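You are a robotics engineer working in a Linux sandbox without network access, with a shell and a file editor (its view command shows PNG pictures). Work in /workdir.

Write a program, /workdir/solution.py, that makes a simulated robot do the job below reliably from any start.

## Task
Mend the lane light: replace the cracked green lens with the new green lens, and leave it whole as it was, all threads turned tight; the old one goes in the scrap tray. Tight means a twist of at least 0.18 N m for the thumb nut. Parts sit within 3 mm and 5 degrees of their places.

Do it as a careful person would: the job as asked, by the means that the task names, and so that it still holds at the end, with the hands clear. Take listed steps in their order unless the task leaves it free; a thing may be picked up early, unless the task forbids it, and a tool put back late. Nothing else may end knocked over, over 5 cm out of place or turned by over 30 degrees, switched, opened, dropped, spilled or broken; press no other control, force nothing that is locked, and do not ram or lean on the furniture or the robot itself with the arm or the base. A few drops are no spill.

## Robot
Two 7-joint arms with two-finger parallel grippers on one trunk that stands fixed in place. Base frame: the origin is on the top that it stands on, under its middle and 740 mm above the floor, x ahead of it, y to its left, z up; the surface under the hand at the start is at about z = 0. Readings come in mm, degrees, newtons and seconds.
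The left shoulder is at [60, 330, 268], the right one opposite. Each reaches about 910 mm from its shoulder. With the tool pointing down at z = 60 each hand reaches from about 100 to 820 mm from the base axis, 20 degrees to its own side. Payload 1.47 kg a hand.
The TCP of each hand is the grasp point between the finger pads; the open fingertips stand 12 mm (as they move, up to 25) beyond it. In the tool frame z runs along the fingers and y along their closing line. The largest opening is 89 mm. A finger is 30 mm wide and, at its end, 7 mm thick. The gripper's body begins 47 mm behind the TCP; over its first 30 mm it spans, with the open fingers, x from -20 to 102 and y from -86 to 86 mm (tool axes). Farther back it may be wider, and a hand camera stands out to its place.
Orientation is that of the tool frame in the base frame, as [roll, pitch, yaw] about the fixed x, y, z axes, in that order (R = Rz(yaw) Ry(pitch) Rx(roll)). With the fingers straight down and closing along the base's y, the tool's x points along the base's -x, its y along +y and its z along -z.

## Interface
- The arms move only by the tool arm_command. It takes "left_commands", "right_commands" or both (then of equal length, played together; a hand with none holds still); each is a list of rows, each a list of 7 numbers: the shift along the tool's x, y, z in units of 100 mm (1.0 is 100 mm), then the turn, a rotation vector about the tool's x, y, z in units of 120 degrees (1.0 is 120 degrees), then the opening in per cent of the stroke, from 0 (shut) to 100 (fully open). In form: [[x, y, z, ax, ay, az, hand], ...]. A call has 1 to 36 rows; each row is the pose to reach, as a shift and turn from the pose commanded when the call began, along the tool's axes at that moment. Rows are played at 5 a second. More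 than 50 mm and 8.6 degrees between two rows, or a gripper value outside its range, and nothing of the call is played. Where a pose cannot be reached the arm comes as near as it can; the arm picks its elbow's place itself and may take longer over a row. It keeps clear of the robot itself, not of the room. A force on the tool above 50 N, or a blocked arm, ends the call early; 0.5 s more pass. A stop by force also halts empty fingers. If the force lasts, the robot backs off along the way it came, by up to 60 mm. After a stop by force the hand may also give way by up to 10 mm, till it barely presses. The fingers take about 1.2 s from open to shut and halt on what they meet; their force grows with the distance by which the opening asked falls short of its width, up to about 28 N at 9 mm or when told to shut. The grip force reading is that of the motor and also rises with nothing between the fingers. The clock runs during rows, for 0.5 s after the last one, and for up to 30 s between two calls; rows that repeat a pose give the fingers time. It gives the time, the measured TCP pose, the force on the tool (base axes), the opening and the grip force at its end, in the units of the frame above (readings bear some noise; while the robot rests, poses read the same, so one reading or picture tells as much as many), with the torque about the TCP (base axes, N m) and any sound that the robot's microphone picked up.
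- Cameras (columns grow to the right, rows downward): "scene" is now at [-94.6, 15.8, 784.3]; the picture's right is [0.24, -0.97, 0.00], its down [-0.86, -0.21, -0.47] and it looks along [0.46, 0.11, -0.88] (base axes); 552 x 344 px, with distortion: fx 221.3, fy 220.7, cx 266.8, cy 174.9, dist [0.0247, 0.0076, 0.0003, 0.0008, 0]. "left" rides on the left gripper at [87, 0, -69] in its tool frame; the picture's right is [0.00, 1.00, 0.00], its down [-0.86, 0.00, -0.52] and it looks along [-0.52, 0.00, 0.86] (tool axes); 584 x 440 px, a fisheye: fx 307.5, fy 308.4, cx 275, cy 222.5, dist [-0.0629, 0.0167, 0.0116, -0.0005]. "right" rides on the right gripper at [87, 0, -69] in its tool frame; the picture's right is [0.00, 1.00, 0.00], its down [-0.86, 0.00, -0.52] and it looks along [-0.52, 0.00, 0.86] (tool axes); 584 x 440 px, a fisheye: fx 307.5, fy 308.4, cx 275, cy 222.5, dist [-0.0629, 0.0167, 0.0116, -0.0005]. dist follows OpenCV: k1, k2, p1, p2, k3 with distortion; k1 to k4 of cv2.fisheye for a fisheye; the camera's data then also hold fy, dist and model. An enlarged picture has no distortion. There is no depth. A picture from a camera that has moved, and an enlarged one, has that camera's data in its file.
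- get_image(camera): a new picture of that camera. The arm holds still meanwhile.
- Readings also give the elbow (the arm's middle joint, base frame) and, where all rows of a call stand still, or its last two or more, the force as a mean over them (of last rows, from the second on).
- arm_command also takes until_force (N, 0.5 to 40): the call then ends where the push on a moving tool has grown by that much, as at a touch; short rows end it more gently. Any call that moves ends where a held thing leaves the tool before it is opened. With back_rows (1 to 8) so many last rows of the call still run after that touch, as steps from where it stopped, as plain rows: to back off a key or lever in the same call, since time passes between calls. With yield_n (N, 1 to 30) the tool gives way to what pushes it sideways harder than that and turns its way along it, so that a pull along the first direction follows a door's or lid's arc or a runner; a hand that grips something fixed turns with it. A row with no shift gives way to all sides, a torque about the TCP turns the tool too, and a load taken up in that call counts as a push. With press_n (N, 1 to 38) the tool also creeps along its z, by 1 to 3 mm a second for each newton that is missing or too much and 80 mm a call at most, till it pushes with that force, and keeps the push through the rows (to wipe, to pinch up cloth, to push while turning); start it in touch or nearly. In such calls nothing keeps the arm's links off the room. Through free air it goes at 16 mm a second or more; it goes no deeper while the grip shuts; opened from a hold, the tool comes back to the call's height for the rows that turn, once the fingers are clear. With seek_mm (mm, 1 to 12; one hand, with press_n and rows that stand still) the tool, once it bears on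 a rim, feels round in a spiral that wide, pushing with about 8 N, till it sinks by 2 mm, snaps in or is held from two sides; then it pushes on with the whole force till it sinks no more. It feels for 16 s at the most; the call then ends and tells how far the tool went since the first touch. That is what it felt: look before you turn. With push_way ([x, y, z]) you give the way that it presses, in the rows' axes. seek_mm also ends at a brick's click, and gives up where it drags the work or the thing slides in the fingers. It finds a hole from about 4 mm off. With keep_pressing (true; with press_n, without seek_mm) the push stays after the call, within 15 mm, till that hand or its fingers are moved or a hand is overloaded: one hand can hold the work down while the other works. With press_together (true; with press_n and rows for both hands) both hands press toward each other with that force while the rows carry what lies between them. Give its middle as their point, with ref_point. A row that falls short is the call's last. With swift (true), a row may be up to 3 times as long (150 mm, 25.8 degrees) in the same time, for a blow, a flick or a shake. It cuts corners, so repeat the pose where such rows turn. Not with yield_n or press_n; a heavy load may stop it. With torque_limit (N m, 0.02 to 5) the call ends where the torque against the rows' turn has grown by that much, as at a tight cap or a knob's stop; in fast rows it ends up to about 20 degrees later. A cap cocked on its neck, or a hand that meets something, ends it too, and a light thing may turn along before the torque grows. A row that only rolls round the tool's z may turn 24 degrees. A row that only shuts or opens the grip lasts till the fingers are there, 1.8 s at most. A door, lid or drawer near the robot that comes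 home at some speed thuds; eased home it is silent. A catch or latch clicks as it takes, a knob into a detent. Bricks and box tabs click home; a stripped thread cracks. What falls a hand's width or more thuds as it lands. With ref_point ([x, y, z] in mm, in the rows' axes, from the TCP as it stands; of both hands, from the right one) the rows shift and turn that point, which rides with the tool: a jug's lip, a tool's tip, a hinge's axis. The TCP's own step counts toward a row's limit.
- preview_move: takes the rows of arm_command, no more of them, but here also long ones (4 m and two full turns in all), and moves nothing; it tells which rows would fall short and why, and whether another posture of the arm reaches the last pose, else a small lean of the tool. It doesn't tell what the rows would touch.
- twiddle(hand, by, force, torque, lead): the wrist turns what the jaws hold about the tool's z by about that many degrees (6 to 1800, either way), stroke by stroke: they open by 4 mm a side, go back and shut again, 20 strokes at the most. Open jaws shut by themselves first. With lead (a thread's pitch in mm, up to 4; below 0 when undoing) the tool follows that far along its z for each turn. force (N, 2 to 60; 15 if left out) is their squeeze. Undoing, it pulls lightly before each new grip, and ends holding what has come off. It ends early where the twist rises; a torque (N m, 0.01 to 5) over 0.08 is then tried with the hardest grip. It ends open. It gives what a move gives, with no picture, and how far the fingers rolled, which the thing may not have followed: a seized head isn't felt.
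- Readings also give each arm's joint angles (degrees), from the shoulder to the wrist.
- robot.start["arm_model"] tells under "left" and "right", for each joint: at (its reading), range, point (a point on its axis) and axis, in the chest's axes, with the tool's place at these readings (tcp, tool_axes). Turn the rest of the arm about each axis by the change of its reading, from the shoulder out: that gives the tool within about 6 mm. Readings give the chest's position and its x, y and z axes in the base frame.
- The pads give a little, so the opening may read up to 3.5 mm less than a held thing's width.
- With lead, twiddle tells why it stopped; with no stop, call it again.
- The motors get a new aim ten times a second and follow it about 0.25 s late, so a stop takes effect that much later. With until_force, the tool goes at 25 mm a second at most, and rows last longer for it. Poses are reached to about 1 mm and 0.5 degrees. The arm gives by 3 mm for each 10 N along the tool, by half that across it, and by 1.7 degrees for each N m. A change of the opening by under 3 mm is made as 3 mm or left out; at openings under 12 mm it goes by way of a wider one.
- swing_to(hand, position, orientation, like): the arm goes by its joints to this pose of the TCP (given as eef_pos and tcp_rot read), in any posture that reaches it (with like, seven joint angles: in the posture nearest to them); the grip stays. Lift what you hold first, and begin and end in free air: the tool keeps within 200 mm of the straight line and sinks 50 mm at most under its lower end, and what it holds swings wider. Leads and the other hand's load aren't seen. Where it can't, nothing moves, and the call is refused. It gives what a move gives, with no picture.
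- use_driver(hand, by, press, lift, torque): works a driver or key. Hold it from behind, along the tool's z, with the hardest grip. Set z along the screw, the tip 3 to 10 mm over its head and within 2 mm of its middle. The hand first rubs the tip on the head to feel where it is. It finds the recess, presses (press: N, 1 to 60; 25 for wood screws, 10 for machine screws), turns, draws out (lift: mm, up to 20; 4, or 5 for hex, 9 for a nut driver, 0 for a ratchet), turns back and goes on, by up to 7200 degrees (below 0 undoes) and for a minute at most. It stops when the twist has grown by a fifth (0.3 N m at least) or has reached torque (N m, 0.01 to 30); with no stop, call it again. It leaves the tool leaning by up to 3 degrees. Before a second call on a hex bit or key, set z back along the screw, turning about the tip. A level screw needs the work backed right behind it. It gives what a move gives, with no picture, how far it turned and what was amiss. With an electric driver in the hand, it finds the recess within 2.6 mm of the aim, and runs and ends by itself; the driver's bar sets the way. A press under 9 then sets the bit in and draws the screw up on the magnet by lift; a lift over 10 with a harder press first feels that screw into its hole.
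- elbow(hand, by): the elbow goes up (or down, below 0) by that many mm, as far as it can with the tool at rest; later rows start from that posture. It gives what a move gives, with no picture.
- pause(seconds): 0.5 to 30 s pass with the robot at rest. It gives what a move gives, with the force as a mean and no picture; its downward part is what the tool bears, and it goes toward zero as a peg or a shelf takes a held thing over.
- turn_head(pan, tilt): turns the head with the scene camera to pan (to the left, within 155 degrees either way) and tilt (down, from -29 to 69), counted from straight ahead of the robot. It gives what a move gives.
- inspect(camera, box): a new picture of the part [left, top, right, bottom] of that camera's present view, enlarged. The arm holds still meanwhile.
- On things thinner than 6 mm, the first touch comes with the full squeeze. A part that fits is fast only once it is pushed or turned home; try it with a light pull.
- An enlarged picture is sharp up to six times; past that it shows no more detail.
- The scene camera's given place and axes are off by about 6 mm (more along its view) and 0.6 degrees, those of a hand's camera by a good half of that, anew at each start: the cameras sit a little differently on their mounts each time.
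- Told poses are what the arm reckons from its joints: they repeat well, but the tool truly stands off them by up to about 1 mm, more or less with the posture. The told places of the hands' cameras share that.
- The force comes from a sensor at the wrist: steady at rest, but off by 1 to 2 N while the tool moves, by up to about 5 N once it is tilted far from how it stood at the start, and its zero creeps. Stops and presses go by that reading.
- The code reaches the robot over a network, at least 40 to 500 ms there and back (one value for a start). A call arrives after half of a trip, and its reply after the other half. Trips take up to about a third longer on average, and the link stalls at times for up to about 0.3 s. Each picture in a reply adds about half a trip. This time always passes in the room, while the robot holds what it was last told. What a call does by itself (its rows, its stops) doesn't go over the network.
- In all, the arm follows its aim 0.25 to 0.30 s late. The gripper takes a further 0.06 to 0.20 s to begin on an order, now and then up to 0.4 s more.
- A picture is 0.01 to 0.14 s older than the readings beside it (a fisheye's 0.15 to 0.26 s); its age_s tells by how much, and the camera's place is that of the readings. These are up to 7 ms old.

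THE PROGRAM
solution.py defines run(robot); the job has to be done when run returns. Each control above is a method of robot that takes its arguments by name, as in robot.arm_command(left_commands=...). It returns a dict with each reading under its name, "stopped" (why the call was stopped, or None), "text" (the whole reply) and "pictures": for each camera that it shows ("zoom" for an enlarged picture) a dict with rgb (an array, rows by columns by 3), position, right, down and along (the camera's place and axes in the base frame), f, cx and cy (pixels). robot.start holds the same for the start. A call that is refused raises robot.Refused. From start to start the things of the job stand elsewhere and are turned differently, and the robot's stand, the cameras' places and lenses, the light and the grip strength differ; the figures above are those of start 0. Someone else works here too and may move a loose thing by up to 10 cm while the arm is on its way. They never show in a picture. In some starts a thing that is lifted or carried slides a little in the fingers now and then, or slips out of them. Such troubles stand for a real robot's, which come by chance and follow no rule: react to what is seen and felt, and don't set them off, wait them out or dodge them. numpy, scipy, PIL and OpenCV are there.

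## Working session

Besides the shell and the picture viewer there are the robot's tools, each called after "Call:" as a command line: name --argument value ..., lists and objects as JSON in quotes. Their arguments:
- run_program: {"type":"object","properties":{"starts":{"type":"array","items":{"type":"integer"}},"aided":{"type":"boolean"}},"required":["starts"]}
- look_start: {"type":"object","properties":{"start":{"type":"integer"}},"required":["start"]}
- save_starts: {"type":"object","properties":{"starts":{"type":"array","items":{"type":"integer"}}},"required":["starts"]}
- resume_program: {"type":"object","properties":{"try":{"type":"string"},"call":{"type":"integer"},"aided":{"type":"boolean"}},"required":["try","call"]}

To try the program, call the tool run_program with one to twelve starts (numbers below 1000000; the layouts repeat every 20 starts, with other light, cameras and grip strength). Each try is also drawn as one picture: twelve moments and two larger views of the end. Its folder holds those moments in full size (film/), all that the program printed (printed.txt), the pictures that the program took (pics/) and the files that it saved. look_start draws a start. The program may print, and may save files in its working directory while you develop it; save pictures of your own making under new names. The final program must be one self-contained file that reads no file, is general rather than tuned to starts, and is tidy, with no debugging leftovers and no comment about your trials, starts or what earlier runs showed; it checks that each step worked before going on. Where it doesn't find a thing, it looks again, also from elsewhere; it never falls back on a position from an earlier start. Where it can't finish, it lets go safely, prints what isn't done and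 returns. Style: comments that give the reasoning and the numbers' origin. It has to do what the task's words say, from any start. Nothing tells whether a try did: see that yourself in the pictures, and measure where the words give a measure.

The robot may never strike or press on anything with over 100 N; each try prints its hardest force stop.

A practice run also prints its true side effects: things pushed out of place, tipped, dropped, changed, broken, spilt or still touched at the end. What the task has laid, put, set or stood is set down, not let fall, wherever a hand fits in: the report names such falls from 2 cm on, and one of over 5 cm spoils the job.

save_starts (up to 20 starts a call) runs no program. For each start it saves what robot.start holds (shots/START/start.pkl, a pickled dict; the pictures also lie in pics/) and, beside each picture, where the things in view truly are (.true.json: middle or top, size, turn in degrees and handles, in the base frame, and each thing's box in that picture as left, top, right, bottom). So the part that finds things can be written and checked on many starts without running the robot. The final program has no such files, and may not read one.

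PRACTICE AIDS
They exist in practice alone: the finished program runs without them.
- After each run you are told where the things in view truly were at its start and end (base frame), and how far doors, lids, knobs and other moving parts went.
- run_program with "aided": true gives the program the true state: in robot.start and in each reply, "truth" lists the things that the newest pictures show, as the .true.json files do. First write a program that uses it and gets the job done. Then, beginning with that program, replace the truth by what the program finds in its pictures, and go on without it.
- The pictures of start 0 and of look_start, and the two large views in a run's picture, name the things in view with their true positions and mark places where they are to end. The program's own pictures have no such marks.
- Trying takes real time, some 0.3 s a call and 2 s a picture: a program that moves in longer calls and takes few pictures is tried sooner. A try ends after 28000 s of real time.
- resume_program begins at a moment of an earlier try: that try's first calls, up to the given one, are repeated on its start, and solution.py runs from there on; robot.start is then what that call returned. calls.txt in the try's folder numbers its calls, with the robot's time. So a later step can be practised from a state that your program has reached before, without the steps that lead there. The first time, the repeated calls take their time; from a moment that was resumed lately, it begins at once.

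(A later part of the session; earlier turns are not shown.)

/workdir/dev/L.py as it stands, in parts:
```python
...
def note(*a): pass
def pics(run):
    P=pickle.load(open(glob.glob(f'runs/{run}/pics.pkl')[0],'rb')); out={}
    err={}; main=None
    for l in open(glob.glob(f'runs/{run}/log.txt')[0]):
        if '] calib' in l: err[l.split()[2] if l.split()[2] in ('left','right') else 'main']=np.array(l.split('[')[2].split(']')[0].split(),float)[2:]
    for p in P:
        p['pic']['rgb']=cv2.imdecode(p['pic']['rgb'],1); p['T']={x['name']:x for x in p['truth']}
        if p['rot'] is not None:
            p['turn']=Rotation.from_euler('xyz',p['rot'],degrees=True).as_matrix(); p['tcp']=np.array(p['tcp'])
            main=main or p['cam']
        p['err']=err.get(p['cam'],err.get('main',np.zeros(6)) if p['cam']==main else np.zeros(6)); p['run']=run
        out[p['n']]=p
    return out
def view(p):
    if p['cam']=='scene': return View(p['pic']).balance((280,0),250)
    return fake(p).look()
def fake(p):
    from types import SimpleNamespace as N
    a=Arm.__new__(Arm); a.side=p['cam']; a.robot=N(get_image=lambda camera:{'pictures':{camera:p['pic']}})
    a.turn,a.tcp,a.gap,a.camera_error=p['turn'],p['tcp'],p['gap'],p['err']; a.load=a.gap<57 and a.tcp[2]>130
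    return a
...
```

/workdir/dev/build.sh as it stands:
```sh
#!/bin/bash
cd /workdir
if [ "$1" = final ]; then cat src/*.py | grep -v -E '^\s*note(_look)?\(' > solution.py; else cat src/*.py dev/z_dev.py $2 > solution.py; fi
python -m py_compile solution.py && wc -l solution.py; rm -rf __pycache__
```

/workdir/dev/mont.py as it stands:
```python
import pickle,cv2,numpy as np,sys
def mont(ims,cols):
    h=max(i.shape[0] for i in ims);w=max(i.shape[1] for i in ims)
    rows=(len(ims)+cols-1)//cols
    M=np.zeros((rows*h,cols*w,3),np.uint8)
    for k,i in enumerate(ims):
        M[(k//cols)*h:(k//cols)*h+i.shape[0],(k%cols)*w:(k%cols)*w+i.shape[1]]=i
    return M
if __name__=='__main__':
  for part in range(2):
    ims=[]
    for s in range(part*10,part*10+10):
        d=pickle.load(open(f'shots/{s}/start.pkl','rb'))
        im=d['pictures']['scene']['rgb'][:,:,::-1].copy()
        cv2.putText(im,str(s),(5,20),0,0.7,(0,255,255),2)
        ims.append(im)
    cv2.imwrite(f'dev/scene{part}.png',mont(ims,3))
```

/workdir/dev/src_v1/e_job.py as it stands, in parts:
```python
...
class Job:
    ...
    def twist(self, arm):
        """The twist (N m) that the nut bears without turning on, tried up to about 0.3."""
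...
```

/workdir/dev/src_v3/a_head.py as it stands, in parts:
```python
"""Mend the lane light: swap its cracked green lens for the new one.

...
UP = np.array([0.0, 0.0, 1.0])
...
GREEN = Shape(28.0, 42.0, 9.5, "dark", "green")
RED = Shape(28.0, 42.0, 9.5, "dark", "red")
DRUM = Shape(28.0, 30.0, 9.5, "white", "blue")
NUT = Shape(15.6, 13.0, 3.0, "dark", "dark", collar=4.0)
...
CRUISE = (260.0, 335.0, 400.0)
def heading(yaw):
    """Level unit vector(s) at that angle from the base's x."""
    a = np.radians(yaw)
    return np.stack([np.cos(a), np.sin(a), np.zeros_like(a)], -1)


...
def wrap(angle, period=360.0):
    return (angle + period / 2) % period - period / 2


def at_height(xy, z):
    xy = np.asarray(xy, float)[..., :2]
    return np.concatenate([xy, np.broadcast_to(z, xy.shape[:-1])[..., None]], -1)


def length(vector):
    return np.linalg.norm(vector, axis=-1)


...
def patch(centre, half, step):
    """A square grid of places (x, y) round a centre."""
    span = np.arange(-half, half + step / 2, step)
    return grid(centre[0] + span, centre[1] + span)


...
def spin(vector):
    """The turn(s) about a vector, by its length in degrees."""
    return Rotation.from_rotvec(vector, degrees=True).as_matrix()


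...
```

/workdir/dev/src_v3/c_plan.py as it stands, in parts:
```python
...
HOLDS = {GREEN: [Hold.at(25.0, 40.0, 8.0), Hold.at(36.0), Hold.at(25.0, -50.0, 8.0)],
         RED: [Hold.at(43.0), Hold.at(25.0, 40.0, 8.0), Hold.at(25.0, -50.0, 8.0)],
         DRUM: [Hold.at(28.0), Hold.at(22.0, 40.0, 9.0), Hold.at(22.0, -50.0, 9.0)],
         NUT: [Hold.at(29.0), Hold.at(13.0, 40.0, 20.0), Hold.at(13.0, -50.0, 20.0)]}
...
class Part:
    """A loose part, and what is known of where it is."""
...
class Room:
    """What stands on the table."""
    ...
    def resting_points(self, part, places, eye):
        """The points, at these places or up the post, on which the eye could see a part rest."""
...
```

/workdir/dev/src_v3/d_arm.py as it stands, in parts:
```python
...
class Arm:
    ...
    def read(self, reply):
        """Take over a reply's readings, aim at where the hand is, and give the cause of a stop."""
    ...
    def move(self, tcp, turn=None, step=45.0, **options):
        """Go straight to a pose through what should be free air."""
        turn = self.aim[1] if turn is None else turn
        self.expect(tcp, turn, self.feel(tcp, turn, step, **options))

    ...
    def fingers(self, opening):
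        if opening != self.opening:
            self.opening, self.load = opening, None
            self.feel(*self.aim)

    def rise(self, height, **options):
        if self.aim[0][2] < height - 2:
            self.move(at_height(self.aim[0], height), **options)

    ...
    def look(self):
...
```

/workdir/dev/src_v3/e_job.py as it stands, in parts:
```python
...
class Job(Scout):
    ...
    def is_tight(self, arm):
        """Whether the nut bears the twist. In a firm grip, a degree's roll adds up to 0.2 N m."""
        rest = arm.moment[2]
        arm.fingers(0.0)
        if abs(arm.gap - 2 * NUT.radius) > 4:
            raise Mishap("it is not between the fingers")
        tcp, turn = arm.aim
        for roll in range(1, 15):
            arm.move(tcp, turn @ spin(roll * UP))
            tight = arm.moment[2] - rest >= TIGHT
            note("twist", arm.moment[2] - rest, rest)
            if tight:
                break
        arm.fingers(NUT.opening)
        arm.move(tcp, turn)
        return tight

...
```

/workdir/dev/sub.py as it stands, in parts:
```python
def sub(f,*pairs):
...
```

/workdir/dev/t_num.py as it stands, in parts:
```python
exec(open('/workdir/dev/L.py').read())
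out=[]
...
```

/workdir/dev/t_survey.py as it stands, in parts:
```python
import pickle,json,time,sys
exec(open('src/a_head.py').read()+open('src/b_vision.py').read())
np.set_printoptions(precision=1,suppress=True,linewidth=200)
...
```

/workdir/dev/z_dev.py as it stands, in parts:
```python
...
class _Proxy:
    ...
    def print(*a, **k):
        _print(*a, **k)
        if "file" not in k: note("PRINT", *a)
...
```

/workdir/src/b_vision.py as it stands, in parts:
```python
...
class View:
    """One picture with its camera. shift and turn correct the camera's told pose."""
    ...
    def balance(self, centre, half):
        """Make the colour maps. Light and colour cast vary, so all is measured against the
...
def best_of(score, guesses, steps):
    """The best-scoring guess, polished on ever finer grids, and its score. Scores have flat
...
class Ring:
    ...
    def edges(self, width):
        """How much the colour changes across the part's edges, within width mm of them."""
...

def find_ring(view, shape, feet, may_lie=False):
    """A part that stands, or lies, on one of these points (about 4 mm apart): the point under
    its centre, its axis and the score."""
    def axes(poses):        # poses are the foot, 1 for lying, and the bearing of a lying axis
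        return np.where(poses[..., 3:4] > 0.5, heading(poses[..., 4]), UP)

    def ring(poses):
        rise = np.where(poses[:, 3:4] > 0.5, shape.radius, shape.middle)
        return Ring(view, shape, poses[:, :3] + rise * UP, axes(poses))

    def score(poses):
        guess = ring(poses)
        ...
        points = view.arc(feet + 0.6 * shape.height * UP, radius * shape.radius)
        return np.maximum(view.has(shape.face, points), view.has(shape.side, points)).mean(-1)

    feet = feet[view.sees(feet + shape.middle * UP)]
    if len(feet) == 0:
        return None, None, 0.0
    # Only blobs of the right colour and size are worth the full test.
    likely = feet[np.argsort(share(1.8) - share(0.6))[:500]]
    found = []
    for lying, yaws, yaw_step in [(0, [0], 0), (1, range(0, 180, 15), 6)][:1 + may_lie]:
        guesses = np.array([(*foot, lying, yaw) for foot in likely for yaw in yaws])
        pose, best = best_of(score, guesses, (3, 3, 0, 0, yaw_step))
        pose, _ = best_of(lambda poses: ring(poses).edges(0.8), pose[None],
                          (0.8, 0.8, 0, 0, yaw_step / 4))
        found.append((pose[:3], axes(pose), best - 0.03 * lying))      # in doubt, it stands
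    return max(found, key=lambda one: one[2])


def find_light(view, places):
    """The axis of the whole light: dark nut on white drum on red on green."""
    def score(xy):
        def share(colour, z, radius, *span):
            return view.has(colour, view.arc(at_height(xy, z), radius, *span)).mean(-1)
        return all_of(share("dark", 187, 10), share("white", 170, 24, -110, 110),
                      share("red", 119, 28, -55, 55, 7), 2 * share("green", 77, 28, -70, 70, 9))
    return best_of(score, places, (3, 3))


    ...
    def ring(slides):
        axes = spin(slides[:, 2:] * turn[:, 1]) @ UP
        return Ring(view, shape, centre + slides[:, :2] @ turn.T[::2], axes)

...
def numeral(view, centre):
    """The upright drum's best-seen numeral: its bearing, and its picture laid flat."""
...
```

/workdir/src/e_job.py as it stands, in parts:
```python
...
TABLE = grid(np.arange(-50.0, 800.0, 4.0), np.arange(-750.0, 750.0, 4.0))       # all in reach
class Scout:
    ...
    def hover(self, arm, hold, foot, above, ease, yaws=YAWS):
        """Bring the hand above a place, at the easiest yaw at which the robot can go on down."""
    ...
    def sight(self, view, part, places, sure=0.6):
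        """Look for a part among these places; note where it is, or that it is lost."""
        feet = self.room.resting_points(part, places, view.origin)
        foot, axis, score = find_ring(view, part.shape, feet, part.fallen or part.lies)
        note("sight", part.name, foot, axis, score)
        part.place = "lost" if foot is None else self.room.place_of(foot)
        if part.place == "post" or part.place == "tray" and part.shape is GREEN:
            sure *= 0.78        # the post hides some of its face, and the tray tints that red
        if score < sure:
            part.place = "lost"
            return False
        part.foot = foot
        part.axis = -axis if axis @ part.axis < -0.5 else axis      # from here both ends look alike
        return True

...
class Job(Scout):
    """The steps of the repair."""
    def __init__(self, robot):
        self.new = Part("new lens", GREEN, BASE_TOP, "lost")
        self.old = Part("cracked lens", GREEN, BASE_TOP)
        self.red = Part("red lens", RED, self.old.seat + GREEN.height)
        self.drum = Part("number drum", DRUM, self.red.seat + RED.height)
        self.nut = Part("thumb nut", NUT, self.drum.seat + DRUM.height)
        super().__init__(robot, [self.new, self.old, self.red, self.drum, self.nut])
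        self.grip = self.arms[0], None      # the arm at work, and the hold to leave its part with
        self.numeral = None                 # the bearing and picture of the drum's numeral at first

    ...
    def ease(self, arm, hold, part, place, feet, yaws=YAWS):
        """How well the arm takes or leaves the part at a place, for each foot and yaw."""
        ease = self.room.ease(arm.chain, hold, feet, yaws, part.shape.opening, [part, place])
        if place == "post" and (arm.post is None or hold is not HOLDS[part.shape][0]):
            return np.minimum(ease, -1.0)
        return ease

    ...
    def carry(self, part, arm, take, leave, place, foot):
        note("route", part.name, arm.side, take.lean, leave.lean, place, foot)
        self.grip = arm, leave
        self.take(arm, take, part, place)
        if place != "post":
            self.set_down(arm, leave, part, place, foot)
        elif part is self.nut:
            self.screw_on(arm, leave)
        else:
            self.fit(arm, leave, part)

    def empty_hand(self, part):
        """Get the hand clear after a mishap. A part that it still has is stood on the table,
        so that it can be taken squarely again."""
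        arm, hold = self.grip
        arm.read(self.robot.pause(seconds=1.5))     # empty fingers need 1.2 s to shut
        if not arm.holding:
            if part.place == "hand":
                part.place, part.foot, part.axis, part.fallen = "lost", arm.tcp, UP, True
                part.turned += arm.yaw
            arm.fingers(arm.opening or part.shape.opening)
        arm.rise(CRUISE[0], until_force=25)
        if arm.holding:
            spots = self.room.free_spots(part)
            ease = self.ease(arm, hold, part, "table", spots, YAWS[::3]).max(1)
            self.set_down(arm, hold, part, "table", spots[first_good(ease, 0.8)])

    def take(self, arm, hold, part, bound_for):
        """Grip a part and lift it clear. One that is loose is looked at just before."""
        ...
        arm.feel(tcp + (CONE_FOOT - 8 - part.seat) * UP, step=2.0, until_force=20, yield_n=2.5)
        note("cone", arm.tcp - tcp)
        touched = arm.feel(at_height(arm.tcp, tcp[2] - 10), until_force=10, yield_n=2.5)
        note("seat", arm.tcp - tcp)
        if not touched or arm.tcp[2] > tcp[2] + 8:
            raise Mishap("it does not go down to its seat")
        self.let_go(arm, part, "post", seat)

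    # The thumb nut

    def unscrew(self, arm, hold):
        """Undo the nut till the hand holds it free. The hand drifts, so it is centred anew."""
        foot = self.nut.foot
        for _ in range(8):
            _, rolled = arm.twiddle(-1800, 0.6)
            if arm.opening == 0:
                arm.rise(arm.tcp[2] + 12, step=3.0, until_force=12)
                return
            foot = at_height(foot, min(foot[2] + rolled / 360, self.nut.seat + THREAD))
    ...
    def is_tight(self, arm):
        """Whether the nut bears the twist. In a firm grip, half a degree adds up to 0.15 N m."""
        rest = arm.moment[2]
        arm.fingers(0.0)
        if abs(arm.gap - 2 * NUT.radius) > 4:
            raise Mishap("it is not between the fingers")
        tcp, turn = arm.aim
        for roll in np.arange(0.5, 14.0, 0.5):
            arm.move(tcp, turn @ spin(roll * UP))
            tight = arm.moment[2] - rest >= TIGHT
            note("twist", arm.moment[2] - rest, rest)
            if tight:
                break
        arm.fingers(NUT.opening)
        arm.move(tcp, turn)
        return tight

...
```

```bash
cd /workdir && cat > dev/t_lie.py <<'EOF'
exec(open('/workdir/dev/L.py').read())
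import inspect,re
from multiprocessing import Pool
src=open('src/b_vision.py').read()
f=src[src.index('def find_ring'):src.index('def find_light')].replace('return max(found, key=lambda one: one[2])','return found').replace('- 0.03 * lying','').replace('def find_ring','def both')
exec(f)
N={'thumb nut':('thumb nut',NUT),'number drum':('number drum',DRUM),'red lens':('red lens',RED),'new lens':('green lens',GREEN),'cracked lens':('cracked green lens',GREEN)}
def one(d):
    r=d.split('/')[1]; L=open(d+'/log.txt').read().split('\n'); P=pics(r); n=None; out=[]; done=set()
    for l in L:
        if 'get_image' in l: n=int(l.split('#')[1].split()[0])
        m=re.match(r'\[\d+\] sight (\w+ \w+) \[(.*?)\]',l)
        if m and n not in done and P[n]['cam']!='scene':
            p=P[n]; name,shape=N[m[1]]; T=p['T'].get(name); foot=np.array(m[2].split(),float)
            if not T or foot[2]>10 or length(foot[:2]-T['centre'][:2])>20 or length(foot[:2]-p['tcp'][:2])>150: continue
            done.add(n); v=view(p)
            res=both(v,shape,at_height(patch(foot,40,4),foot[2]),True)
            if res[0] is None: continue
            tilt=T.get('tilt') or 0
            out.append((r,n,m[1],int(p['tcp'][2]),45<tilt<135,round(res[0][2],2),round(res[1][2],2)))
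    return out
with Pool(os.cpu_count()) as pool: R=sum(pool.map(one,sorted(glob.glob('runs/01[4-7]*'))),[])
pickle.dump(R,open('/tmp/lie.pkl','wb'))
for name in N:
    for lab,lo,hi in (('take',0,200),('260',200,300),('335',300,500)):
        for lies in (False,True):
            d=sorted(round((x[6]-x[5])*(1 if lies else -1),2) for x in R if x[2]==name and lo<x[3]<hi and x[4]==lies)
            if d: print(name,lab,'lies' if lies else 'stands',len(d),'margins',d[:8],'median',np.median(d))
EOF
nproc; time OMP_NUM_THREADS=1 python dev/t_lie.py
```

```text
2
thumb nut take stands 60 margins [0.05, 0.05, 0.05, 0.06, 0.06, 0.06, 0.06, 0.06] median 0.09
thumb nut take lies 15 margins [0.06, 0.08, 0.08, 0.09, 0.09, 0.11, 0.12, 0.14] median 0.14
thumb nut 260 stands 25 margins [0.11, 0.11, 0.11, 0.11, 0.11, 0.12, 0.12, 0.12] median 0.13
thumb nut 260 lies 6 margins [0.34, 0.4, 0.41, 0.54, 0.55, 0.56] median 0.475
thumb nut 335 stands 23 margins [0.09, 0.1, 0.1, 0.11, 0.11, 0.11, 0.11, 0.11] median 0.13
thumb nut 335 lies 6 margins [0.36, 0.38, 0.42, 0.44, 0.5, 0.52] median 0.43
number drum take stands 53 margins [0.17, 0.21, 0.22, 0.26, 0.27, 0.28, 0.3, 0.3] median 0.38
number drum take lies 23 margins [0.17, 0.19, 0.2, 0.26, 0.29, 0.3, 0.3, 0.3] median 0.34
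number drum 260 stands 16 margins [0.44, 0.45, 0.46, 0.46, 0.47, 0.47, 0.49, 0.49] median 0.49
number drum 260 lies 7 margins [0.23, 0.32, 0.33, 0.35, 0.4, 0.41, 0.42] median 0.35
number drum 335 stands 14 margins [0.23, 0.3, 0.34, 0.35, 0.45, 0.45, 0.53, 0.53] median 0.53
number drum 335 lies 6 margins [0.09, 0.17, 0.18, 0.22, 0.33, 0.33] median 0.2
red lens take stands 48 margins [0.32, 0.35, 0.35, 0.35, 0.36, 0.36, 0.36, 0.37] median 0.57
red lens take lies 12 margins [0.56, 0.56, 0.57, 0.58, 0.58, 0.58, 0.59, 0.59] median 0.585
red lens 260 stands 14 margins [0.65, 0.65, 0.66, 0.66, 0.66, 0.66, 0.66, 0.67] median 0.665
red lens 260 lies 13 margins [0.57, 0.61, 0.64, 0.64, 0.65, 0.65, 0.66, 0.66] median 0.66
red lens 335 stands 12 margins [0.63, 0.64, 0.65, 0.65, 0.65, 0.66, 0.66, 0.66] median 0.66
red lens 335 lies 10 margins [0.6, 0.6, 0.63, 0.63, 0.64, 0.65, 0.67, 0.67] median 0.645
new lens take stands 56 margins [0.33, 0.33, 0.33, 0.34, 0.34, 0.34, 0.34, 0.34] median 0.36
new lens take lies 20 margins [0.5, 0.55, 0.56, 0.57, 0.57, 0.58, 0.58, 0.59] median 0.6
new lens 260 stands 47 margins [0.62, 0.63, 0.63, 0.63, 0.63, 0.63, 0.64, 0.64] median 0.65
new lens 260 lies 20 margins [0.6, 0.61, 0.61, 0.61, 0.62, 0.62, 0.62, 0.62] median 0.63
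new lens 335 stands 9 margins [0.51, 0.54, 0.58, 0.62, 0.62, 0.65, 0.67, 0.83] median 0.62
new lens 335 lies 18 margins [0.43, 0.53, 0.57, 0.58, 0.58, 0.58, 0.59, 0.59] median 0.6
cracked lens take stands 9 margins [0.12, 0.19, 0.21, 0.23, 0.24, 0.27, 0.29, 0.3] median 0.24
cracked lens 260 stands 11 margins [0.51, 0.51, 0.54, 0.54, 0.56, 0.57, 0.58, 0.59] median 0.57
cracked lens 260 lies 32 margins [0.27, 0.28, 0.28, 0.28, 0.29, 0.29, 0.29, 0.29] median 0.3
cracked lens 335 stands 8 margins [0.55, 0.56, 0.56, 0.58, 0.59, 0.59, 0.59, 0.6] median 0.585
cracked lens 335 lies 10 margins [0.24, 0.24, 0.31, 0.34, 0.34, 0.36, 0.39, 0.41] median 0.35
real	1m27.544s
user	2m27.020s
sys	0m12.888s
```

```bash
cd /workdir && cat dev/ctx.sh; dev/ctx.sh 019_start55 14 3 | cut -c1-220; echo; dev/ctx.sh 019_start56 8 22 | grep -v -E "preview|fly" | cut -c1-200; grep -h twist runs/019*/log.txt | grep -v twiddle | tr '\n' ' '
```

```text
#!/bin/bash
# ctx.sh run before after [nth]
n=$(grep -n "PRINT" /workdir/runs/$1/log.txt | sed -n "${4:-1}p" | cut -d: -f1)
echo "--- $1"; sed -n "$((n-$2>0?n-$2:1)),$((n+$3))p" /workdir/runs/$1/log.txt | sed -E "s/'//g; s/_commands//; s/arm_command/cmd/; s/\.0([],}])/\1/g; s/, /,/g; s/like: \[[^]]*\],//; s/position: \[[^]]*\],//" | cut -c1-${W:-210}
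--- 019_start55
[500] fly [24,81,81,24,81,81,24,81,81]
[502]   # 177 swing_to {hand: left,orientation: [180,0,-9.8]} p [210.4,-69.3,260.4] gap 54.3 F [0.2,-0.5,-0.7] q [67.4,-9.4,1.7,121.8,0.6,67.5,59] 
[502]   # 178 preview_move {left: [0,-0,0.92,0]} every row is in reach 
[504]   # 179 cmd {left: [0,-0,0.33,0]} p [210.3,-69.1,227] gap 54.3 F [0.2,-0.4,-0.2] 
[504]   # 180 get_image {camera: left}  
[504] tilt -0.41
[504] held [-1.09 -0.    2.28] 0.82
[504] drum slip 2.9
[505]   # 181 cmd {left: [0,0,0,0]} p [210.2,-69.2,227.1] gap 54.3 F [0.1,-0.3,-0.5] 
[507]   # 182 cmd {left: [0,-0,0.27,0],until_force: 6} p [210.4,-69.4,200.3] gap 54.0 F [0.2,-0.4,-0.2] 
[510]   # 183 cmd {left: [0,-0,0.2,0],until_force: 20,yield_n: 2.5} p [210.3,-69.2,180] gap 54.0 F [0,-0.3,-0.4] 
[510] cone [ 0.36 -0.08 12.  ]
[512]   # 184 cmd {left: [0,-0,0.22,0],until_force: 10,yield_n: 2.5} p [210.3,-69.5,176.7] gap 54.0 F [-0.3,0.1,0.3] STOP stopped in row 4 (left hand): the force on the tool changed by as much as was asked; the
[512] seat [ 0.36 -0.38  8.7 ]
[512] PRINT The number drum: it does not go down to its seat.
[514]   # 185 pause {seconds: 1.5} p [220.3,-673.1,449.6] gap 71.6 F [0.1,-0.2,0] 
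[518]   # 186 cmd {left: [0,0,-0.83,0],until_force: 25} p [210.1,-69.5,259.8] gap 54.0 F [-0.2,-0.3,-0.7] 
[518] fly [24,58,58,24,58,58,24,58,57]

--- 019_start56
[382]   # 113 swing_to {hand: right,orientation: [-180,40,-90]} p [446.3,-163.9,260.1] gap 70.8 F [-0.1,-0.3,-0.4] q [11.2,-14.5,-6.3,134.1,43.6,64,74] 
[384]   # 115 cmd {right: [0.86,-0,1.03,80]} p [445.5,-163.7,125.7] gap 70.8 F [0.1,-0.3,0] 
[384]   # 116 get_image {camera: right}  
[384] sight new lens [ 446.39 -157.08    0.  ] [0. 0. 1.] 0.98
[386]   # 117 cmd {right: [0.28,-0,0.36,80]} p [446.1,-162.9,80.7] gap 70.8 F [0,-0.1,-0.2] 
[388]   # 118 cmd {right: [0.32,-0,0.38,80],until_force: 6} p [447.4,-162,65.6] gap 70.8 F [0.5,0.2,0.1] STOP stopped in row 6 (right hand): the force on the tool changed by as much as was asked; the 
[388] PRINT The new lens: the fingers met something on their way down.
[390]   # 119 pause {seconds: 1.5} p [446.8,-162.3,65.5] gap 70.8 F [-0.1,-0.5,-0.1] 
[399]   # 120 cmd {right: [-1.25,-0.01,-1.49,80],until_force: 25} p [447.3,-162.4,259.8] gap 70.8 F [-0.2,-0.1,0] 
[401]   # 121 swing_to {hand: right,orientation: [180,0,0]} p [446.3,-157.1,334.7] gap 70.8 F [-0.4,-0.1,-0.2] q [19.4,-11.1,4.2,111.3,0.9,79.6,23.2] 
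[401]   # 123 get_image {camera: right}  
[401] sight new lens [ 495.55 -171.67    0.  ] [0. 0. 1.] 0.9
[402]   # 124 swing_to {hand: right,orientation: [180,0,10]} p [495.6,-171.9,259.6] gap 70.8 F [-0.1,0,0] q [18.1,-2.2,2,114.1,-0.1,68.2,10] 
[402]   # 126 get_image {camera: right}  
[402] sight new lens [ 495.85 -171.54    0.  ] [0. 0. 1.] 0.92
[402] ways [ 1.13  1.13 -1.   -1.   -1.   -1.    1.13  1.13  1.16  0.55  0.97  1.01] 6
[402] route new lens right 40.0 40.0 post [ 310.02 -171.16   56.  ]
[406]   # 127 swing_to {hand: right,orientation: [180,40,90]} p [495.6,-166.5,260.6] gap 70.8 F [-0.3,-0.2,-0.1] q [32.8,15,4.5,96.7,-31.8,94.7,-47.8] 
[409]   # 129 cmd {right: [0.86,-0,1.03,80]} p [496.2,-166.8,125.7] gap 70.8 F [-0.2,-0.3,-0.2] 
[409]   # 130 get_image {camera: right}  
[409] sight new lens [ 496.61 -171.42    0.  ] [0. 0. 1.] 0.97
[410]   # 131 cmd {right: [0.29,0.01,0.34,80]} p [496.5,-166.2,80.8] gap 70.8 F [-0.1,-0.2,-0.1] 
[413]   # 132 cmd {right: [0.32,-0,0.38,80],until_force: 6} p [496.4,-166.8,31.2] gap 70.8 F [-0.3,-0.3,0] 
[804] twist 0.29 -0.01 [693] twist 0.19 0.0 [694] twist 0.39 0.0 [730] twist 0.02 0.01 [732] twist 0.34 0.01 [770] twist 0.0 0.0 [771] twist 0.28 0.0 [688] twist 0.29 -0.01 [1116] twist 0.21 -0.01 [1118] twist -0.05 -0.01 [1119] twist 0.41 -0.01 [652] twist 0.31 0.01 [756] twist -0.12 0.0 [757] twist 0.32 0.0 [735] twist 0.27 -0.01 [736] twist 0.01 -0.01 [737] twist 0.41 -0.01 [721] twist -0.25 -0.02 [722] twist 0.3 -0.02 [784] twist 0.11 -0.01 [785] twist 0.05 -0.01 [786] twist 0.07 -0.01 [787] twist 0.19 -0.01 [789] twist 0.14 -0.01 [790] twist 0.38 -0.01 
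```

```bash
cd /workdir && grep -n -A14 "STOP the twist" runs/019_start61/log.txt | cut -c1-200 | tail -16; cat > dev/x_twist.py <<'EOF'

def _run(robot):
    job = Job(robot)
    arm = min(job.arms, key=lambda a: a.tcp[2])
    def series(tag, n=4):
        out = [arm.moment[2]]
        aim = arm.aim
        for _ in range(n):
            r = robot.pause(seconds=0.5); out.append(r[arm.side + "_moment"][2])
        print(tag, out, round(float(arm.yaw), 2), r[arm.side + "_tcp_rot"][2], arm.gap)
    series("open", 2)
    arm.fingers(0.0)
    series("shut")
    tcp, turn = arm.aim
    for roll in (0.5, 1.0, 1.5, 2.0):
        arm.move(tcp, turn @ spin(roll * UP)); series(roll)
    for roll in np.arange(1.0, -14, -1.0):
        arm.move(tcp, turn @ spin(roll * UP)); series(roll, 3)
EOF
dev/build.sh dev dev/x_twist.py
```

```text
310:[730]   # 204 twiddle {'hand': 'right', 'by': 1800, 'force': 20, 'torque': 0.28, 'lead': 1.0} p [310.7, -20.4, 198.9] gap 47.3 F [-0.2, 0.7, 0.1] rolled 62.0 STOP the twist at the wrist rose to th
311-[732]   # 205 arm_command {'right_commands': [-0.0, -0.0, -0.0, 53]} p [310.7, -20.4, 199.0] gap 47.3 F [-0.4, 0.5, -0.1] 
312-[733]   # 206 arm_command {'right_commands': [0.0, 0.0, 0.0, 0]} p [310.7, -20.4, 198.9] gap 30.8 F [-0.9, 0.3, 1.6] 
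313-[735]   # 207 arm_command {'right_commands': [0.0, 0.0, 0.0, 0]} p [310.7, -20.4, 198.9] gap 30.8 F [-1.0, 0.1, 1.6] 
314-[735] twist 0.27 -0.01
315-[736]   # 208 arm_command {'right_commands': [0.0, 0.0, 0.0, 0]} p [310.6, -20.4, 198.9] gap 30.8 F [0.3, 0.7, 0.0] 
316-[736] twist 0.01 -0.01
317-[737]   # 209 arm_command {'right_commands': [0.0, 0.0, 0.0, 0]} p [310.6, -20.3, 198.8] gap 30.8 F [-1.9, -1.6, 2.7] 
318-[737] twist 0.41 -0.01
319-[738]   # 210 arm_command {'right_commands': [0.0, 0.0, 0.0, 52]} p [310.6, -20.3, 198.8] gap 46.1 F [-0.4, 0.6, 0.1] 
320-[740]   # 211 arm_command {'right_commands': [0.0, 0.0, 0.0, 52]} p [310.6, -20.3, 198.7] gap 46.1 F [-0.5, 0.9, -0.1] 
321-[740] final nut 0.05
322-[741]   # 212 arm_command {'right_commands': [0.0, 0.0, -0.61, 52]} p [310.9, -19.9, 260.7] gap 46.1 F [-0.4, 0.7, 0.0] 
323-[741] == take the hands away
324-[741] fly [56, 116, 121, 56, 116, 121, 56, 78, 74]
1429 solution.py
```

Call:
resume_program --try "019_start61" --call 205

```text
start 61: the program ran to its end; ended at 837 s after 87 calls; force stops 0; side effects: signal nut is still touched; picture: runs/020_start61/film.png
truly, at the start (base frame, mm): green lens middle [260.0, -115.0, 21.0], turned -134.0 degrees; red lens middle [310.0, -20.0, 119.0], turned -90.0 degrees; number drum middle [310.0, -20.0, 155.0], turned -90.0 degrees; thumb nut middle [310.0, -20.0, 178.0], turned -90.0 degrees; cracked green lens middle [310.0, -20.0, 77.0], turned -90.0 degrees; scrap tray top [310.0, 290.0, 4.0], turned -90.0 degrees; leaflet middle [544.0, -201.0, 133.0], turned -74.0 degrees; scrap tray middle [310.0, 290.0, 18.0], turned -90.0 degrees
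truly, at the end (base frame, mm): green lens middle [310.0, -19.0, 77.0], turned 36.0 degrees; red lens middle [310.0, -20.0, 119.0], turned -91.0 degrees; number drum middle [311.0, -20.0, 155.0], turned -90.0 degrees; thumb nut middle [310.0, -20.0, 178.0], turned -89.0 degrees; cracked green lens middle [311.0, 290.0, 25.0], turned -130.0 degrees; scrap tray top [310.0, 290.0, 4.0], turned -90.0 degrees; leaflet middle [544.0, -201.0, 133.0], turned -74.0 degrees; scrap tray middle [310.0, 290.0, 18.0], turned -90.0 degrees
open [np.float64(-0.01), -0.02, -0.01] -49.3 -49.3 47.3
shut [np.float64(0.1), -0.01, 0.11, 0.0, -0.13] -49.3 -49.2 30.8
0.5 [np.float64(0.27), -0.09, -0.11, 0.1, 0.16] -49.4 -49.7 30.8
1.0 [np.float64(0.2), -0.06, 0.08, 0.11, 0.16] -49.8 -50.0 30.8
1.5 [np.float64(0.19), 0.13, 0.07, 0.05, 0.0] -50.2 -50.4 30.8
2.0 [np.float64(0.43), 0.34, 0.04, 0.26, -0.03] -50.7 -51.2 31.3
1.0 [np.float64(-0.29), -0.11, -0.14, -0.11] -50.7 -50.1 31.3
0.0 [np.float64(-0.13), 0.03, -0.03, -0.16] -49.9 -49.4 30.8
-1.0 [np.float64(-0.24), -0.16, -0.01, 0.06] -49.0 -48.5 30.8
-2.0 [np.float64(-0.38), -0.23, -0.01, -0.29] -48.1 -47.7 30.8
-3.0 [np.float64(-0.3), -0.24, -0.37, -0.07] -47.2 -46.7 31.3
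-4.0 [np.float64(-0.52), -0.13, -0.07, -0.19] -46.1 -45.5 31.3
-5.0 [np.float64(-0.57), -0.09, -0.05, 0.0] -45.1 -44.7 31.3
-6.0 [np.float64(-0.37), -0.41, -0.17, -0.09] -44.0 -43.6 31.3
-7.0 [np.float64(-0.48), -0.23, -0.37, -0.16] -43.2 -42.7 31.3
-8.0 [np.float64(-0.43), -0.39, -0.3, -0.12] -42.1 -41.6 31.3
-9.0 [np.float64(-0.52), -0.17, -0.34, -0.4] -41.2 -40.7 31.6
-10.0 [np.float64(-0.46), -0.44, -0.14, -0.09] -40.0 -39.5 31.6
-11.0 [np.float64(-0.49), -0.44, -0.13, -0.15] -39.1 -38.6 31.6
-12.0 [np.float64(-0.37), -0.28, -0.29, -0.25] -38.2 -37.7 31.6
-13.0 [np.float64(-0.38), -0.18, -0.05, -0.2] -36.9 -36.4 31.6
```

```bash
cd /workdir && for r in 63 62 55; do grep -A1 "STOP the twist" runs/019_start$r/log.txt | cut -c1-200 | tail -2; done; cat > dev/x_twist.py <<'EOF'

def _run(robot):
    job = Job(robot)
    arm = min(job.arms, key=lambda a: a.tcp[2])
    def series(tag, n=3):
        out = [float(arm.moment[2])]
        for _ in range(n):
            r = robot.pause(seconds=0.5); out.append(r[arm.side + "_moment"][2])
        t = robot.get_image(camera=arm.side)["truth"]
        t = t["things"] if isinstance(t, dict) else t
        print(tag, out, round(np.mean(out), 2), [(x["name"][-4:], x["yaw"]) for x in t if x["name"] in ("thumb nut", "number drum")], arm.gap)
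    series("open", 1)
    tcp, turn = arm.aim
    arm.fingers(0.0)
    for roll in np.arange(-3.0, -40, -3.0):
        arm.move(tcp, turn @ spin(roll * UP)); series(roll)
    for roll in np.arange(-33.0, 22, 3.0):
        arm.move(tcp, turn @ spin(roll * UP)); series(roll)
EOF
dev/build.sh dev dev/x_twist.py
```

```text
[779]   # 216 twiddle {'hand': 'left', 'by': 1800, 'force': 20, 'torque': 0.28, 'lead': 1.0} p [310.0, -69.8, 199.4] gap 47.4 F [0.6, 0.4, 0.2] rolled 182.0 STOP the twist at the wrist rose to the tor
[780]   # 217 arm_command {'left_commands': [0.01, -0.0, 0.0, 53]} p [311.0, -70.8, 199.6] gap 47.4 F [0.5, 0.5, 0.2] 
[717]   # 200 twiddle {'hand': 'left', 'by': 1800, 'force': 20, 'torque': 0.28, 'lead': 1.0} p [259.8, -70.2, 198.1] gap 47.2 F [0.4, 0.3, -0.5] rolled 182.0 STOP the twist at the wrist rose to the to
[718]   # 201 arm_command {'left_commands': [-0.0, -0.0, -0.01, 53]} p [260.1, -69.2, 199.1] gap 47.2 F [0.4, 0.4, -0.5] 
[765]   # 229 twiddle {'hand': 'left', 'by': 1800, 'force': 20, 'torque': 0.28, 'lead': 1.0} p [209.4, -70.1, 199.1] gap 48.1 F [0.4, -0.4, 0.0] rolled 132.0 STOP the twist at the wrist rose to the to
[766]   # 230 arm_command {'left_commands': [-0.01, 0.0, 0.0, 54]} p [210.4, -69.1, 199.3] gap 48.1 F [0.2, -0.7, 0.1] 
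1429 solution.py
```

Call:
resume_program --try "019_start63" --call 217 --aided true

```text
start 63: the program ran to its end; ended at 971 s after 163 calls; force stops 0; side effects: signal nut is still touched; picture: runs/021_start63/film.png
truly, at the start (base frame, mm): green lens middle [341.0, -187.0, 21.0], turned 166.0 degrees; red lens middle [310.0, -70.0, 119.0], turned -90.0 degrees; number drum middle [310.0, -70.0, 155.0], turned -90.0 degrees; thumb nut middle [310.0, -70.0, 178.0], turned -90.0 degrees; cracked green lens middle [310.0, -70.0, 77.0], turned -90.0 degrees; scrap tray top [310.0, 240.0, 4.0], turned -90.0 degrees
truly, at the end (base frame, mm): green lens middle [310.0, -70.0, 77.0], turned -57.0 degrees; red lens middle [310.0, -70.0, 119.0], turned 39.0 degrees; number drum middle [310.0, -70.0, 155.0], turned -90.0 degrees; thumb nut middle [310.0, -70.0, 178.0], turned 142.0 degrees; cracked green lens middle [311.0, 240.0, 25.0], turned -126.0 degrees; scrap tray top [310.0, 240.0, 4.0], turned -90.0 degrees; scrap tray middle [310.0, 240.0, 18.0], turned -90.0 degrees; leaflet middle [561.0, -318.0, 133.0], turned -83.0 degrees
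drum', -90.0), (' nut', 144.0)] 47.4
-3.0 [-0.21, -0.25, 0.07, -0.02] -0.1 [('drum', -90.0), (' nut', 147.0)] 31.1
-6.0 [-0.14, -0.33, -0.33, -0.17] -0.24 [('drum', -90.0), (' nut', 150.0)] 31.1
-9.0 [-0.3, 0.09, -0.1, -0.19] -0.12 [('drum', -90.0), (' nut', 153.0)] 31.1
-12.0 [-0.3, -0.2, -0.23, 0.1] -0.16 [('drum', -90.0), (' nut', 156.0)] 31.1
-15.0 [-0.02, 0.22, 0.14, 0.2] 0.14 [('drum', -90.0), (' nut', 159.0)] 31.1
-18.0 [-0.18, 0.12, -0.04, -0.13] -0.06 [('drum', -90.0), (' nut', 163.0)] 30.7
-21.0 [0.07, 0.02, 0.1, 0.11] 0.08 [('drum', -90.0), (' nut', 166.0)] 30.7
-24.0 [0.1, 0.09, 0.08, 0.03] 0.08 [('drum', -90.0), (' nut', 169.0)] 30.7
-27.0 [-0.08, 0.05, 0.01, -0.07] -0.02 [('drum', -90.0), (' nut', 172.0)] 30.7
-30.0 [-0.03, -0.02, -0.03, -0.01] -0.02 [('drum', -90.0), (' nut', 175.0)] 30.7
-33.0 [0.04, 0.03, -0.01, 0.01] 0.02 [('drum', -90.0), (' nut', 178.0)] 30.7
-36.0 [0.0, 0.01, -0.02, -0.02] -0.01 [('drum', -90.0), (' nut', -179.0)] 30.7
-39.0 [0.0, -0.04, -0.03, -0.03] -0.02 [('drum', -90.0), (' nut', -175.0)] 30.7
-33.0 [0.0, 0.01, -0.02, -0.02] -0.01 [('drum', -90.0), (' nut', 179.0)] 30.7
-30.0 [0.0, 0.0, 0.02, 0.0] 0.0 [('drum', -90.0), (' nut', 176.0)] 30.7
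-27.0 [0.02, -0.03, 0.01, -0.01] -0.0 [('drum', -90.0), (' nut', 172.0)] 30.7
-24.0 [-0.03, -0.03, 0.03, -0.06] -0.02 [('drum', -90.0), (' nut', 170.0)] 30.7
-21.0 [-0.06, 0.1, -0.02, 0.04] 0.02 [('drum', -90.0), (' nut', 166.0)] 30.7
-18.0 [0.05, -0.15, 0.12, -0.11] -0.02 [('drum', -90.0), (' nut', 164.0)] 30.7
-15.0 [0.19, 0.2, 0.16, 0.18] 0.18 [('drum', -90.0), (' nut', 161.0)] 30.7
-12.0 [0.08, 0.04, -0.23, -0.22] -0.08 [('drum', -90.0), (' nut', 158.0)] 30.7
-9.0 [-0.08, 0.2, 0.27, 0.21] 0.15 [('drum', -90.0), (' nut', 155.0)] 30.7
-6.0 [0.36, -0.06, -0.03, 0.26] 0.13 [('drum', -90.0), (' nut', 153.0)] 30.7
-3.0 [0.1, -0.16, -0.14, -0.22] -0.11 [('drum', -90.0), (' nut', 150.0)] 30.7
0.0 [0.39, 0.08, -0.05, -0.19] 0.06 [('drum', -90.0), (' nut', 148.0)] 30.7
3.0 [0.4, 0.17, -0.06, 0.34] 0.21 [('drum', -90.0), (' nut', 145.0)] 31.1
6.0 [0.59, 0.42, 0.29, 0.05] 0.34 [('drum', -90.0), (' nut', 143.0)] 31.1
9.0 [0.55, 0.45, 0.45, 0.03] 0.37 [('drum', -90.0), (' nut', 142.0)] 31.1
12.0 [0.25, 0.01, 0.09, 0.35] 0.18 [('drum', -90.0), (' nut', 142.0)] 31.4
15.0 [0.33, 0.32, -0.07, -0.02] 0.14 [('drum', -90.0), (' nut', 142.0)] 31.8
18.0 [0.32, 0.14, -0.05, 0.09] 0.12 [('drum', -90.0), (' nut', 142.0)] 31.8
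21.0 [0.25, 0.21, 0.22, 0.21] 0.22 [('drum', -90.0), (' nut', 142.0)] 31.8
```

```bash
cd /workdir && cat > /tmp/ed.py <<'EOF'
exec(open('/workdir/dev/sub.py').read())
sub('src/b_vision.py',
'''def find_ring(view, shape, feet, may_lie=False):
    """A part that stands, or lies, on one of these points (about 4 mm apart): the point under
    its centre, its axis and the score."""
''','''def find_ring(view, shape, feet, lying=False):
    """A part that stands, or one that lies, on one of these points (about 4 mm apart): the
    point under its centre, its axis and the score."""
''',
'''    def axes(poses):        # poses are the foot, 1 for lying, and the bearing of a lying axis
        return np.where(poses[..., 3:4] > 0.5, heading(poses[..., 4]), UP)
''','''    def axes(poses):        # poses are the foot, and the bearing of a lying axis
        return heading(poses[..., 3]) if lying else UP
''',
'''        rise = np.where(poses[:, 3:4] > 0.5, shape.radius, shape.middle)
''','''        rise = shape.radius if lying else shape.middle
''',
('''    found = []
    for lying, yaws''','''

def find_light'''),
'''    yaws, yaw_step = (range(0, 180, 15), 6) if lying else ([0], 0)
    guesses = np.array([(*foot, yaw) for foot in likely for yaw in yaws])
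    pose, best = best_of(score, guesses, (3, 3, 0, yaw_step))
    pose, _ = best_of(lambda poses: ring(poses).edges(0.8), pose[None], (0.8, 0.8, 0, yaw_step / 4))
    return pose[:3], axes(pose), best
''')
sub('src/e_job.py',
'''        foot, axis, score = find_ring(view, part.shape, feet, part.fallen or part.lies)
        note("sight", part.name, foot, axis, score)
''','''        same, other = (find_ring(view, part.shape, feet, lying)
                       for lying in (part.lies, not part.lies))
        tipped = other[2] > same[2] + 0.03      # seen at a slant, the nut looks alike both ways
        foot, axis, score = other if tipped else same
        note("sight", part.name, foot, axis, score, min(same[2], other[2]))
''',
'''        part.foot = foot
        part.axis = -axis''','''        part.foot, part.fallen = foot, part.fallen or tipped
        part.axis = -axis''',
'''        for roll in np.arange(0.5, 14.0, 0.5):
''','''        for roll in range(1, 15):
''',
'''"""Whether the nut bears the twist. In a firm grip, half a degree adds up to 0.15 N m."""''',
'''"""Whether the nut bears the twist. The reading flickers, but not beyond what the thread
        holds; the pads slip at about 0.55 N m, so they cannot overdo it."""''',
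'''        self.grip = arm, leave
        self.take(''','''        self.grip = arm, leave
        if part is self.nut and place == "post" and part.place != "post":
            self.square_drum(arm)
        self.take(''',
'''arm.fingers(arm.opening or part.shape.opening)''','''arm.fingers(arm.opening or max(part.shape.opening, arm.gap + 10))''',
'''    # The thumb nut

''','''    def square_drum(self, arm):
        """See that the drum's numerals face as they did: till the nut is on, a brush turns it."""
        hold, seat = HOLDS[DRUM][0], at_height(arm.post, self.drum.seat)
        arm.fingers(DRUM.opening)
        yaw = self.hover(arm, hold, seat, 50.0, self.ease(arm, hold, self.drum, "post", seat))
        for _ in range(4):
            arm.move(*hold.pose(seat, yaw), step=5.0, until_force=6)
            off = wrap(numeral(arm.look(), seat + DRUM.middle * UP)[0] - self.numeral[0], 90.0)
            note("drum off", off)
            if abs(off) < 2:        # that is the picture's own error
                break
            arm.fingers(0.0)
            arm.move(*hold.pose(seat, yaw - np.clip(off, -20, 20)))     # the wrist has 25 to spare
            arm.fingers(DRUM.opening)
        arm.rise(CRUISE[0])

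    # The thumb nut

''')
EOF
python /tmp/ed.py; cat > /tmp/t.py <<'EOF'
exec(open('/workdir/dev/L.py').read())
import re
from multiprocessing import Pool
def vec(l): return np.array(l.split('[')[2].split(']')[0].split(),float)
def one(d):
    r=d.split('/')[1]; L=open(d+'/log.txt').read().split('\n'); P=pics(r)
    i=next(i for i,l in enumerate(L) if 'sight new' in l)
    n=next(int(l.split('#')[1].split()[0]) for l in L[i::-1] if 'get_image' in l)
    parts=[Part("new",GREEN,56,"lost"),Part("o",GREEN,56),Part("r",RED,98),Part("d",DRUM,140),Part("n",NUT,170)]
    room=Room([np.array([60,330,268.]),np.array([60,-330,268.])],parts)
    room.light=vec([l for l in L if '] calib' in l][-1])[:2]; room.tray=vec([l for l in L if '] tray [' in l][-1]); room.leaflet=vec([l for l in L if '] leaflet' in l][-1])
    xy=vec([l for l in L if '] light' in l][-1])
    v=View(P[n]['pic'],at_height(room.light-xy,0.)).balance((280,0),250)
    t=time.time(); feet=room.resting_points(parts[0],TABLE,v.origin)
    a,b=[find_ring(v,GREEN,feet,k) for k in (0,1)]
    return f"{r} {vec(L[i])} {a[0]} {a[2]:.2f} | {b[0]} {b[2]:.2f} {time.time()-t:.1f}s"
with Pool(2) as pool: print('\n'.join(pool.map(one,sorted(glob.glob('runs/01[89]*')))))
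EOF
OMP_NUM_THREADS=1 python /tmp/t.py; cat dev/x_drop.py dev/x_tip.py
```

```text
018_start40 [ 239.04 -101.11    0.  ] [ 239.03 -101.11    0.  ] 0.87 | [236.39 -99.91   0.  ] 0.42 0.8s
018_start41 [ 258.37 -114.61    0.  ] [ 258.37 -114.61    0.  ] 0.85 | [ 253.69 -113.57    0.  ] 0.51 0.7s
018_start42 [301.46  17.55   0.  ] [301.46  17.55   0.  ] 0.85 | [296.86  15.37   0.  ] 0.47 0.8s
018_start43 [ 339.88 -184.96    0.  ] [ 339.87 -184.96    0.  ] 0.89 | [ 334.06 -184.32    0.  ] 0.52 0.8s
018_start44 [410.92 243.55   0.  ] [410.93 243.56   0.  ] 0.89 | [406.25 240.91   0.  ] 0.56 0.7s
018_start45 [195.43 -13.7    0.  ] [195.43 -13.7    0.  ] 0.87 | [192.57 -12.39   0.  ] 0.38 0.7s
018_start46 [253.22  50.58   0.  ] [253.22  50.57   0.  ] 0.82 | [249.2   48.92   0.  ] 0.48 0.7s
018_start47 [185.71  21.12   0.  ] [185.71  21.13   0.  ] 0.87 | [183.18  17.59   0.  ] 0.38 0.7s
018_start48 [ 369.59 -247.27    0.  ] [ 369.6  -247.27    0.  ] 0.90 | [ 364.92 -245.49    0.  ] 0.55 0.8s
018_start49 [ 367.6  -187.11    0.  ] [ 367.61 -187.1     0.  ] 0.89 | [ 363.23 -185.69    0.  ] 0.50 0.7s
018_start50 [ 317.1  -317.46    0.  ] [ 317.1  -317.46    0.  ] 0.91 | [ 312.84 -314.54    0.  ] 0.51 0.7s
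018_start51 [ 442.36 -146.45    0.  ] [ 442.36 -146.46    0.  ] 0.84 | [ 435.03 -144.18    0.  ] 0.58 0.8s
019_start52 [ 355.92 -155.15    0.  ] [ 355.92 -155.14    0.  ] 0.83 | [ 349.36 -153.44    0.  ] 0.57 0.8s
019_start53 [ 348.25 -311.94    0.  ] [ 348.21 -311.92    0.  ] 0.88 | [ 342.86 -306.97    0.  ] 0.61 0.8s
019_start54 [ 182.39 -137.05    0.  ] [ 182.4  -137.05    0.  ] 0.86 | [ 179.09 -136.18    0.  ] 0.41 0.7s
019_start55 [ 253.89 -355.03    0.  ] [ 253.89 -355.03    0.  ] 0.57 | [ 250.16 -343.96    0.  ] 0.57 0.7s
019_start56 [ 443.44 -156.1     0.  ] [ 443.44 -156.1     0.  ] 0.81 | [ 435.96 -154.99    0.  ] 0.58 0.8s
019_start57 [ 210.09 -123.6     0.  ] [ 210.08 -123.59    0.  ] 0.86 | [ 208.04 -120.01    0.  ] 0.44 0.7s
019_start58 [ 308.9  -105.62    0.  ] [ 308.9  -105.62    0.  ] 0.81 | [ 304.13 -103.8     0.  ] 0.55 0.8s
019_start59 [ 263.1  -356.85    0.  ] [ 263.1  -356.85    0.  ] 0.60 | [ 259.9  -350.67    0.  ] 0.64 0.8s
019_start60 [ 240.23 -101.73    0.  ] [ 240.23 -101.73    0.  ] 0.83 | [237.24 -98.67   0.  ] 0.45 0.8s
019_start61 [ 260.52 -114.48    0.  ] [ 260.52 -114.48    0.  ] 0.84 | [ 255.63 -114.21    0.  ] 0.46 0.7s
019_start62 [304.99  17.75   0.  ] [304.98  17.75   0.  ] 0.87 | [300.8   20.82   0.  ] 0.46 0.7s
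019_start63 [ 338.19 -187.42    0.  ] [ 338.19 -187.44    0.  ] 0.85 | [ 331.56 -186.15    0.  ] 0.56 0.8s

# ---- dev: let parts fall on purpose
_rng = [None]; _left = [6]
_feel = Arm.feel
def _dropfeel(self, tcp, turn=None, step=4.0, **o):
    if _rng[0] is None: _rng[0] = np.random.default_rng(int(abs(sum(self.robot.start["pictures"]["scene"]["position"]) * 1000)))
    r = _rng[0]
    if self.load and _left[0] and "press_n" not in o and length(tcp - self.aim[0]) > 10 and r.random() < (0.08 if "until_force" in o else 0.22):
        _left[0] -= 1
        at = self.aim[0] + r.uniform(0.1, 1) * (tcp - self.aim[0])
        _feel(self, at, None, step, **o)
        note("DROP at", self.tcp)
        load, self.load = self.load, None
        self.opening = float(self.gap) + 10
        side = heading(r.uniform(0, 360)) * r.uniform(0, 60) * (self.tcp[2] > 225)
        _feel(self, self.aim[0] + side, self.aim[1] @ spin(np.array([0, r.uniform(-25, 25) * (self.tcp[2] > 225), 0])), 15.0)
        self.opening = 0.0
        _feel(self, *self.aim)
        self.load = load
        raise Mishap("it slipped out of the fingers")
    return _feel(self, tcp, turn, step, **o)
Arm.feel = _dropfeel

# ---- dev: tip parts over on purpose
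_bring = Job.bring
def _tipbring(self, part, goal):
    r = self.__dict__.setdefault("_r", np.random.default_rng(int(abs(sum(self.robot.start["pictures"]["scene"]["position"]) * 1000))))
    if goal == "post":
        n = 1 if part.shape.height > 40 else r.integers(1, 3)
        part.axis, part.fallen = -UP, False
        note("TIP", part.name, n)
        for _ in range(6):
            try:
                self.carry(part, *self.route(part, "table"))
            except Mishap as m:
                note("TIPFAIL", m); self.empty_hand(part)
                if part.place == "lost": self.search(part)
            if (part.lies if n == 1 else part.upright): break
        part.place, part.axis, part.fallen = "lost", UP, True
        note("TIPPED")
    _bring(self, part, goal)
Job.bring = _tipbring
```

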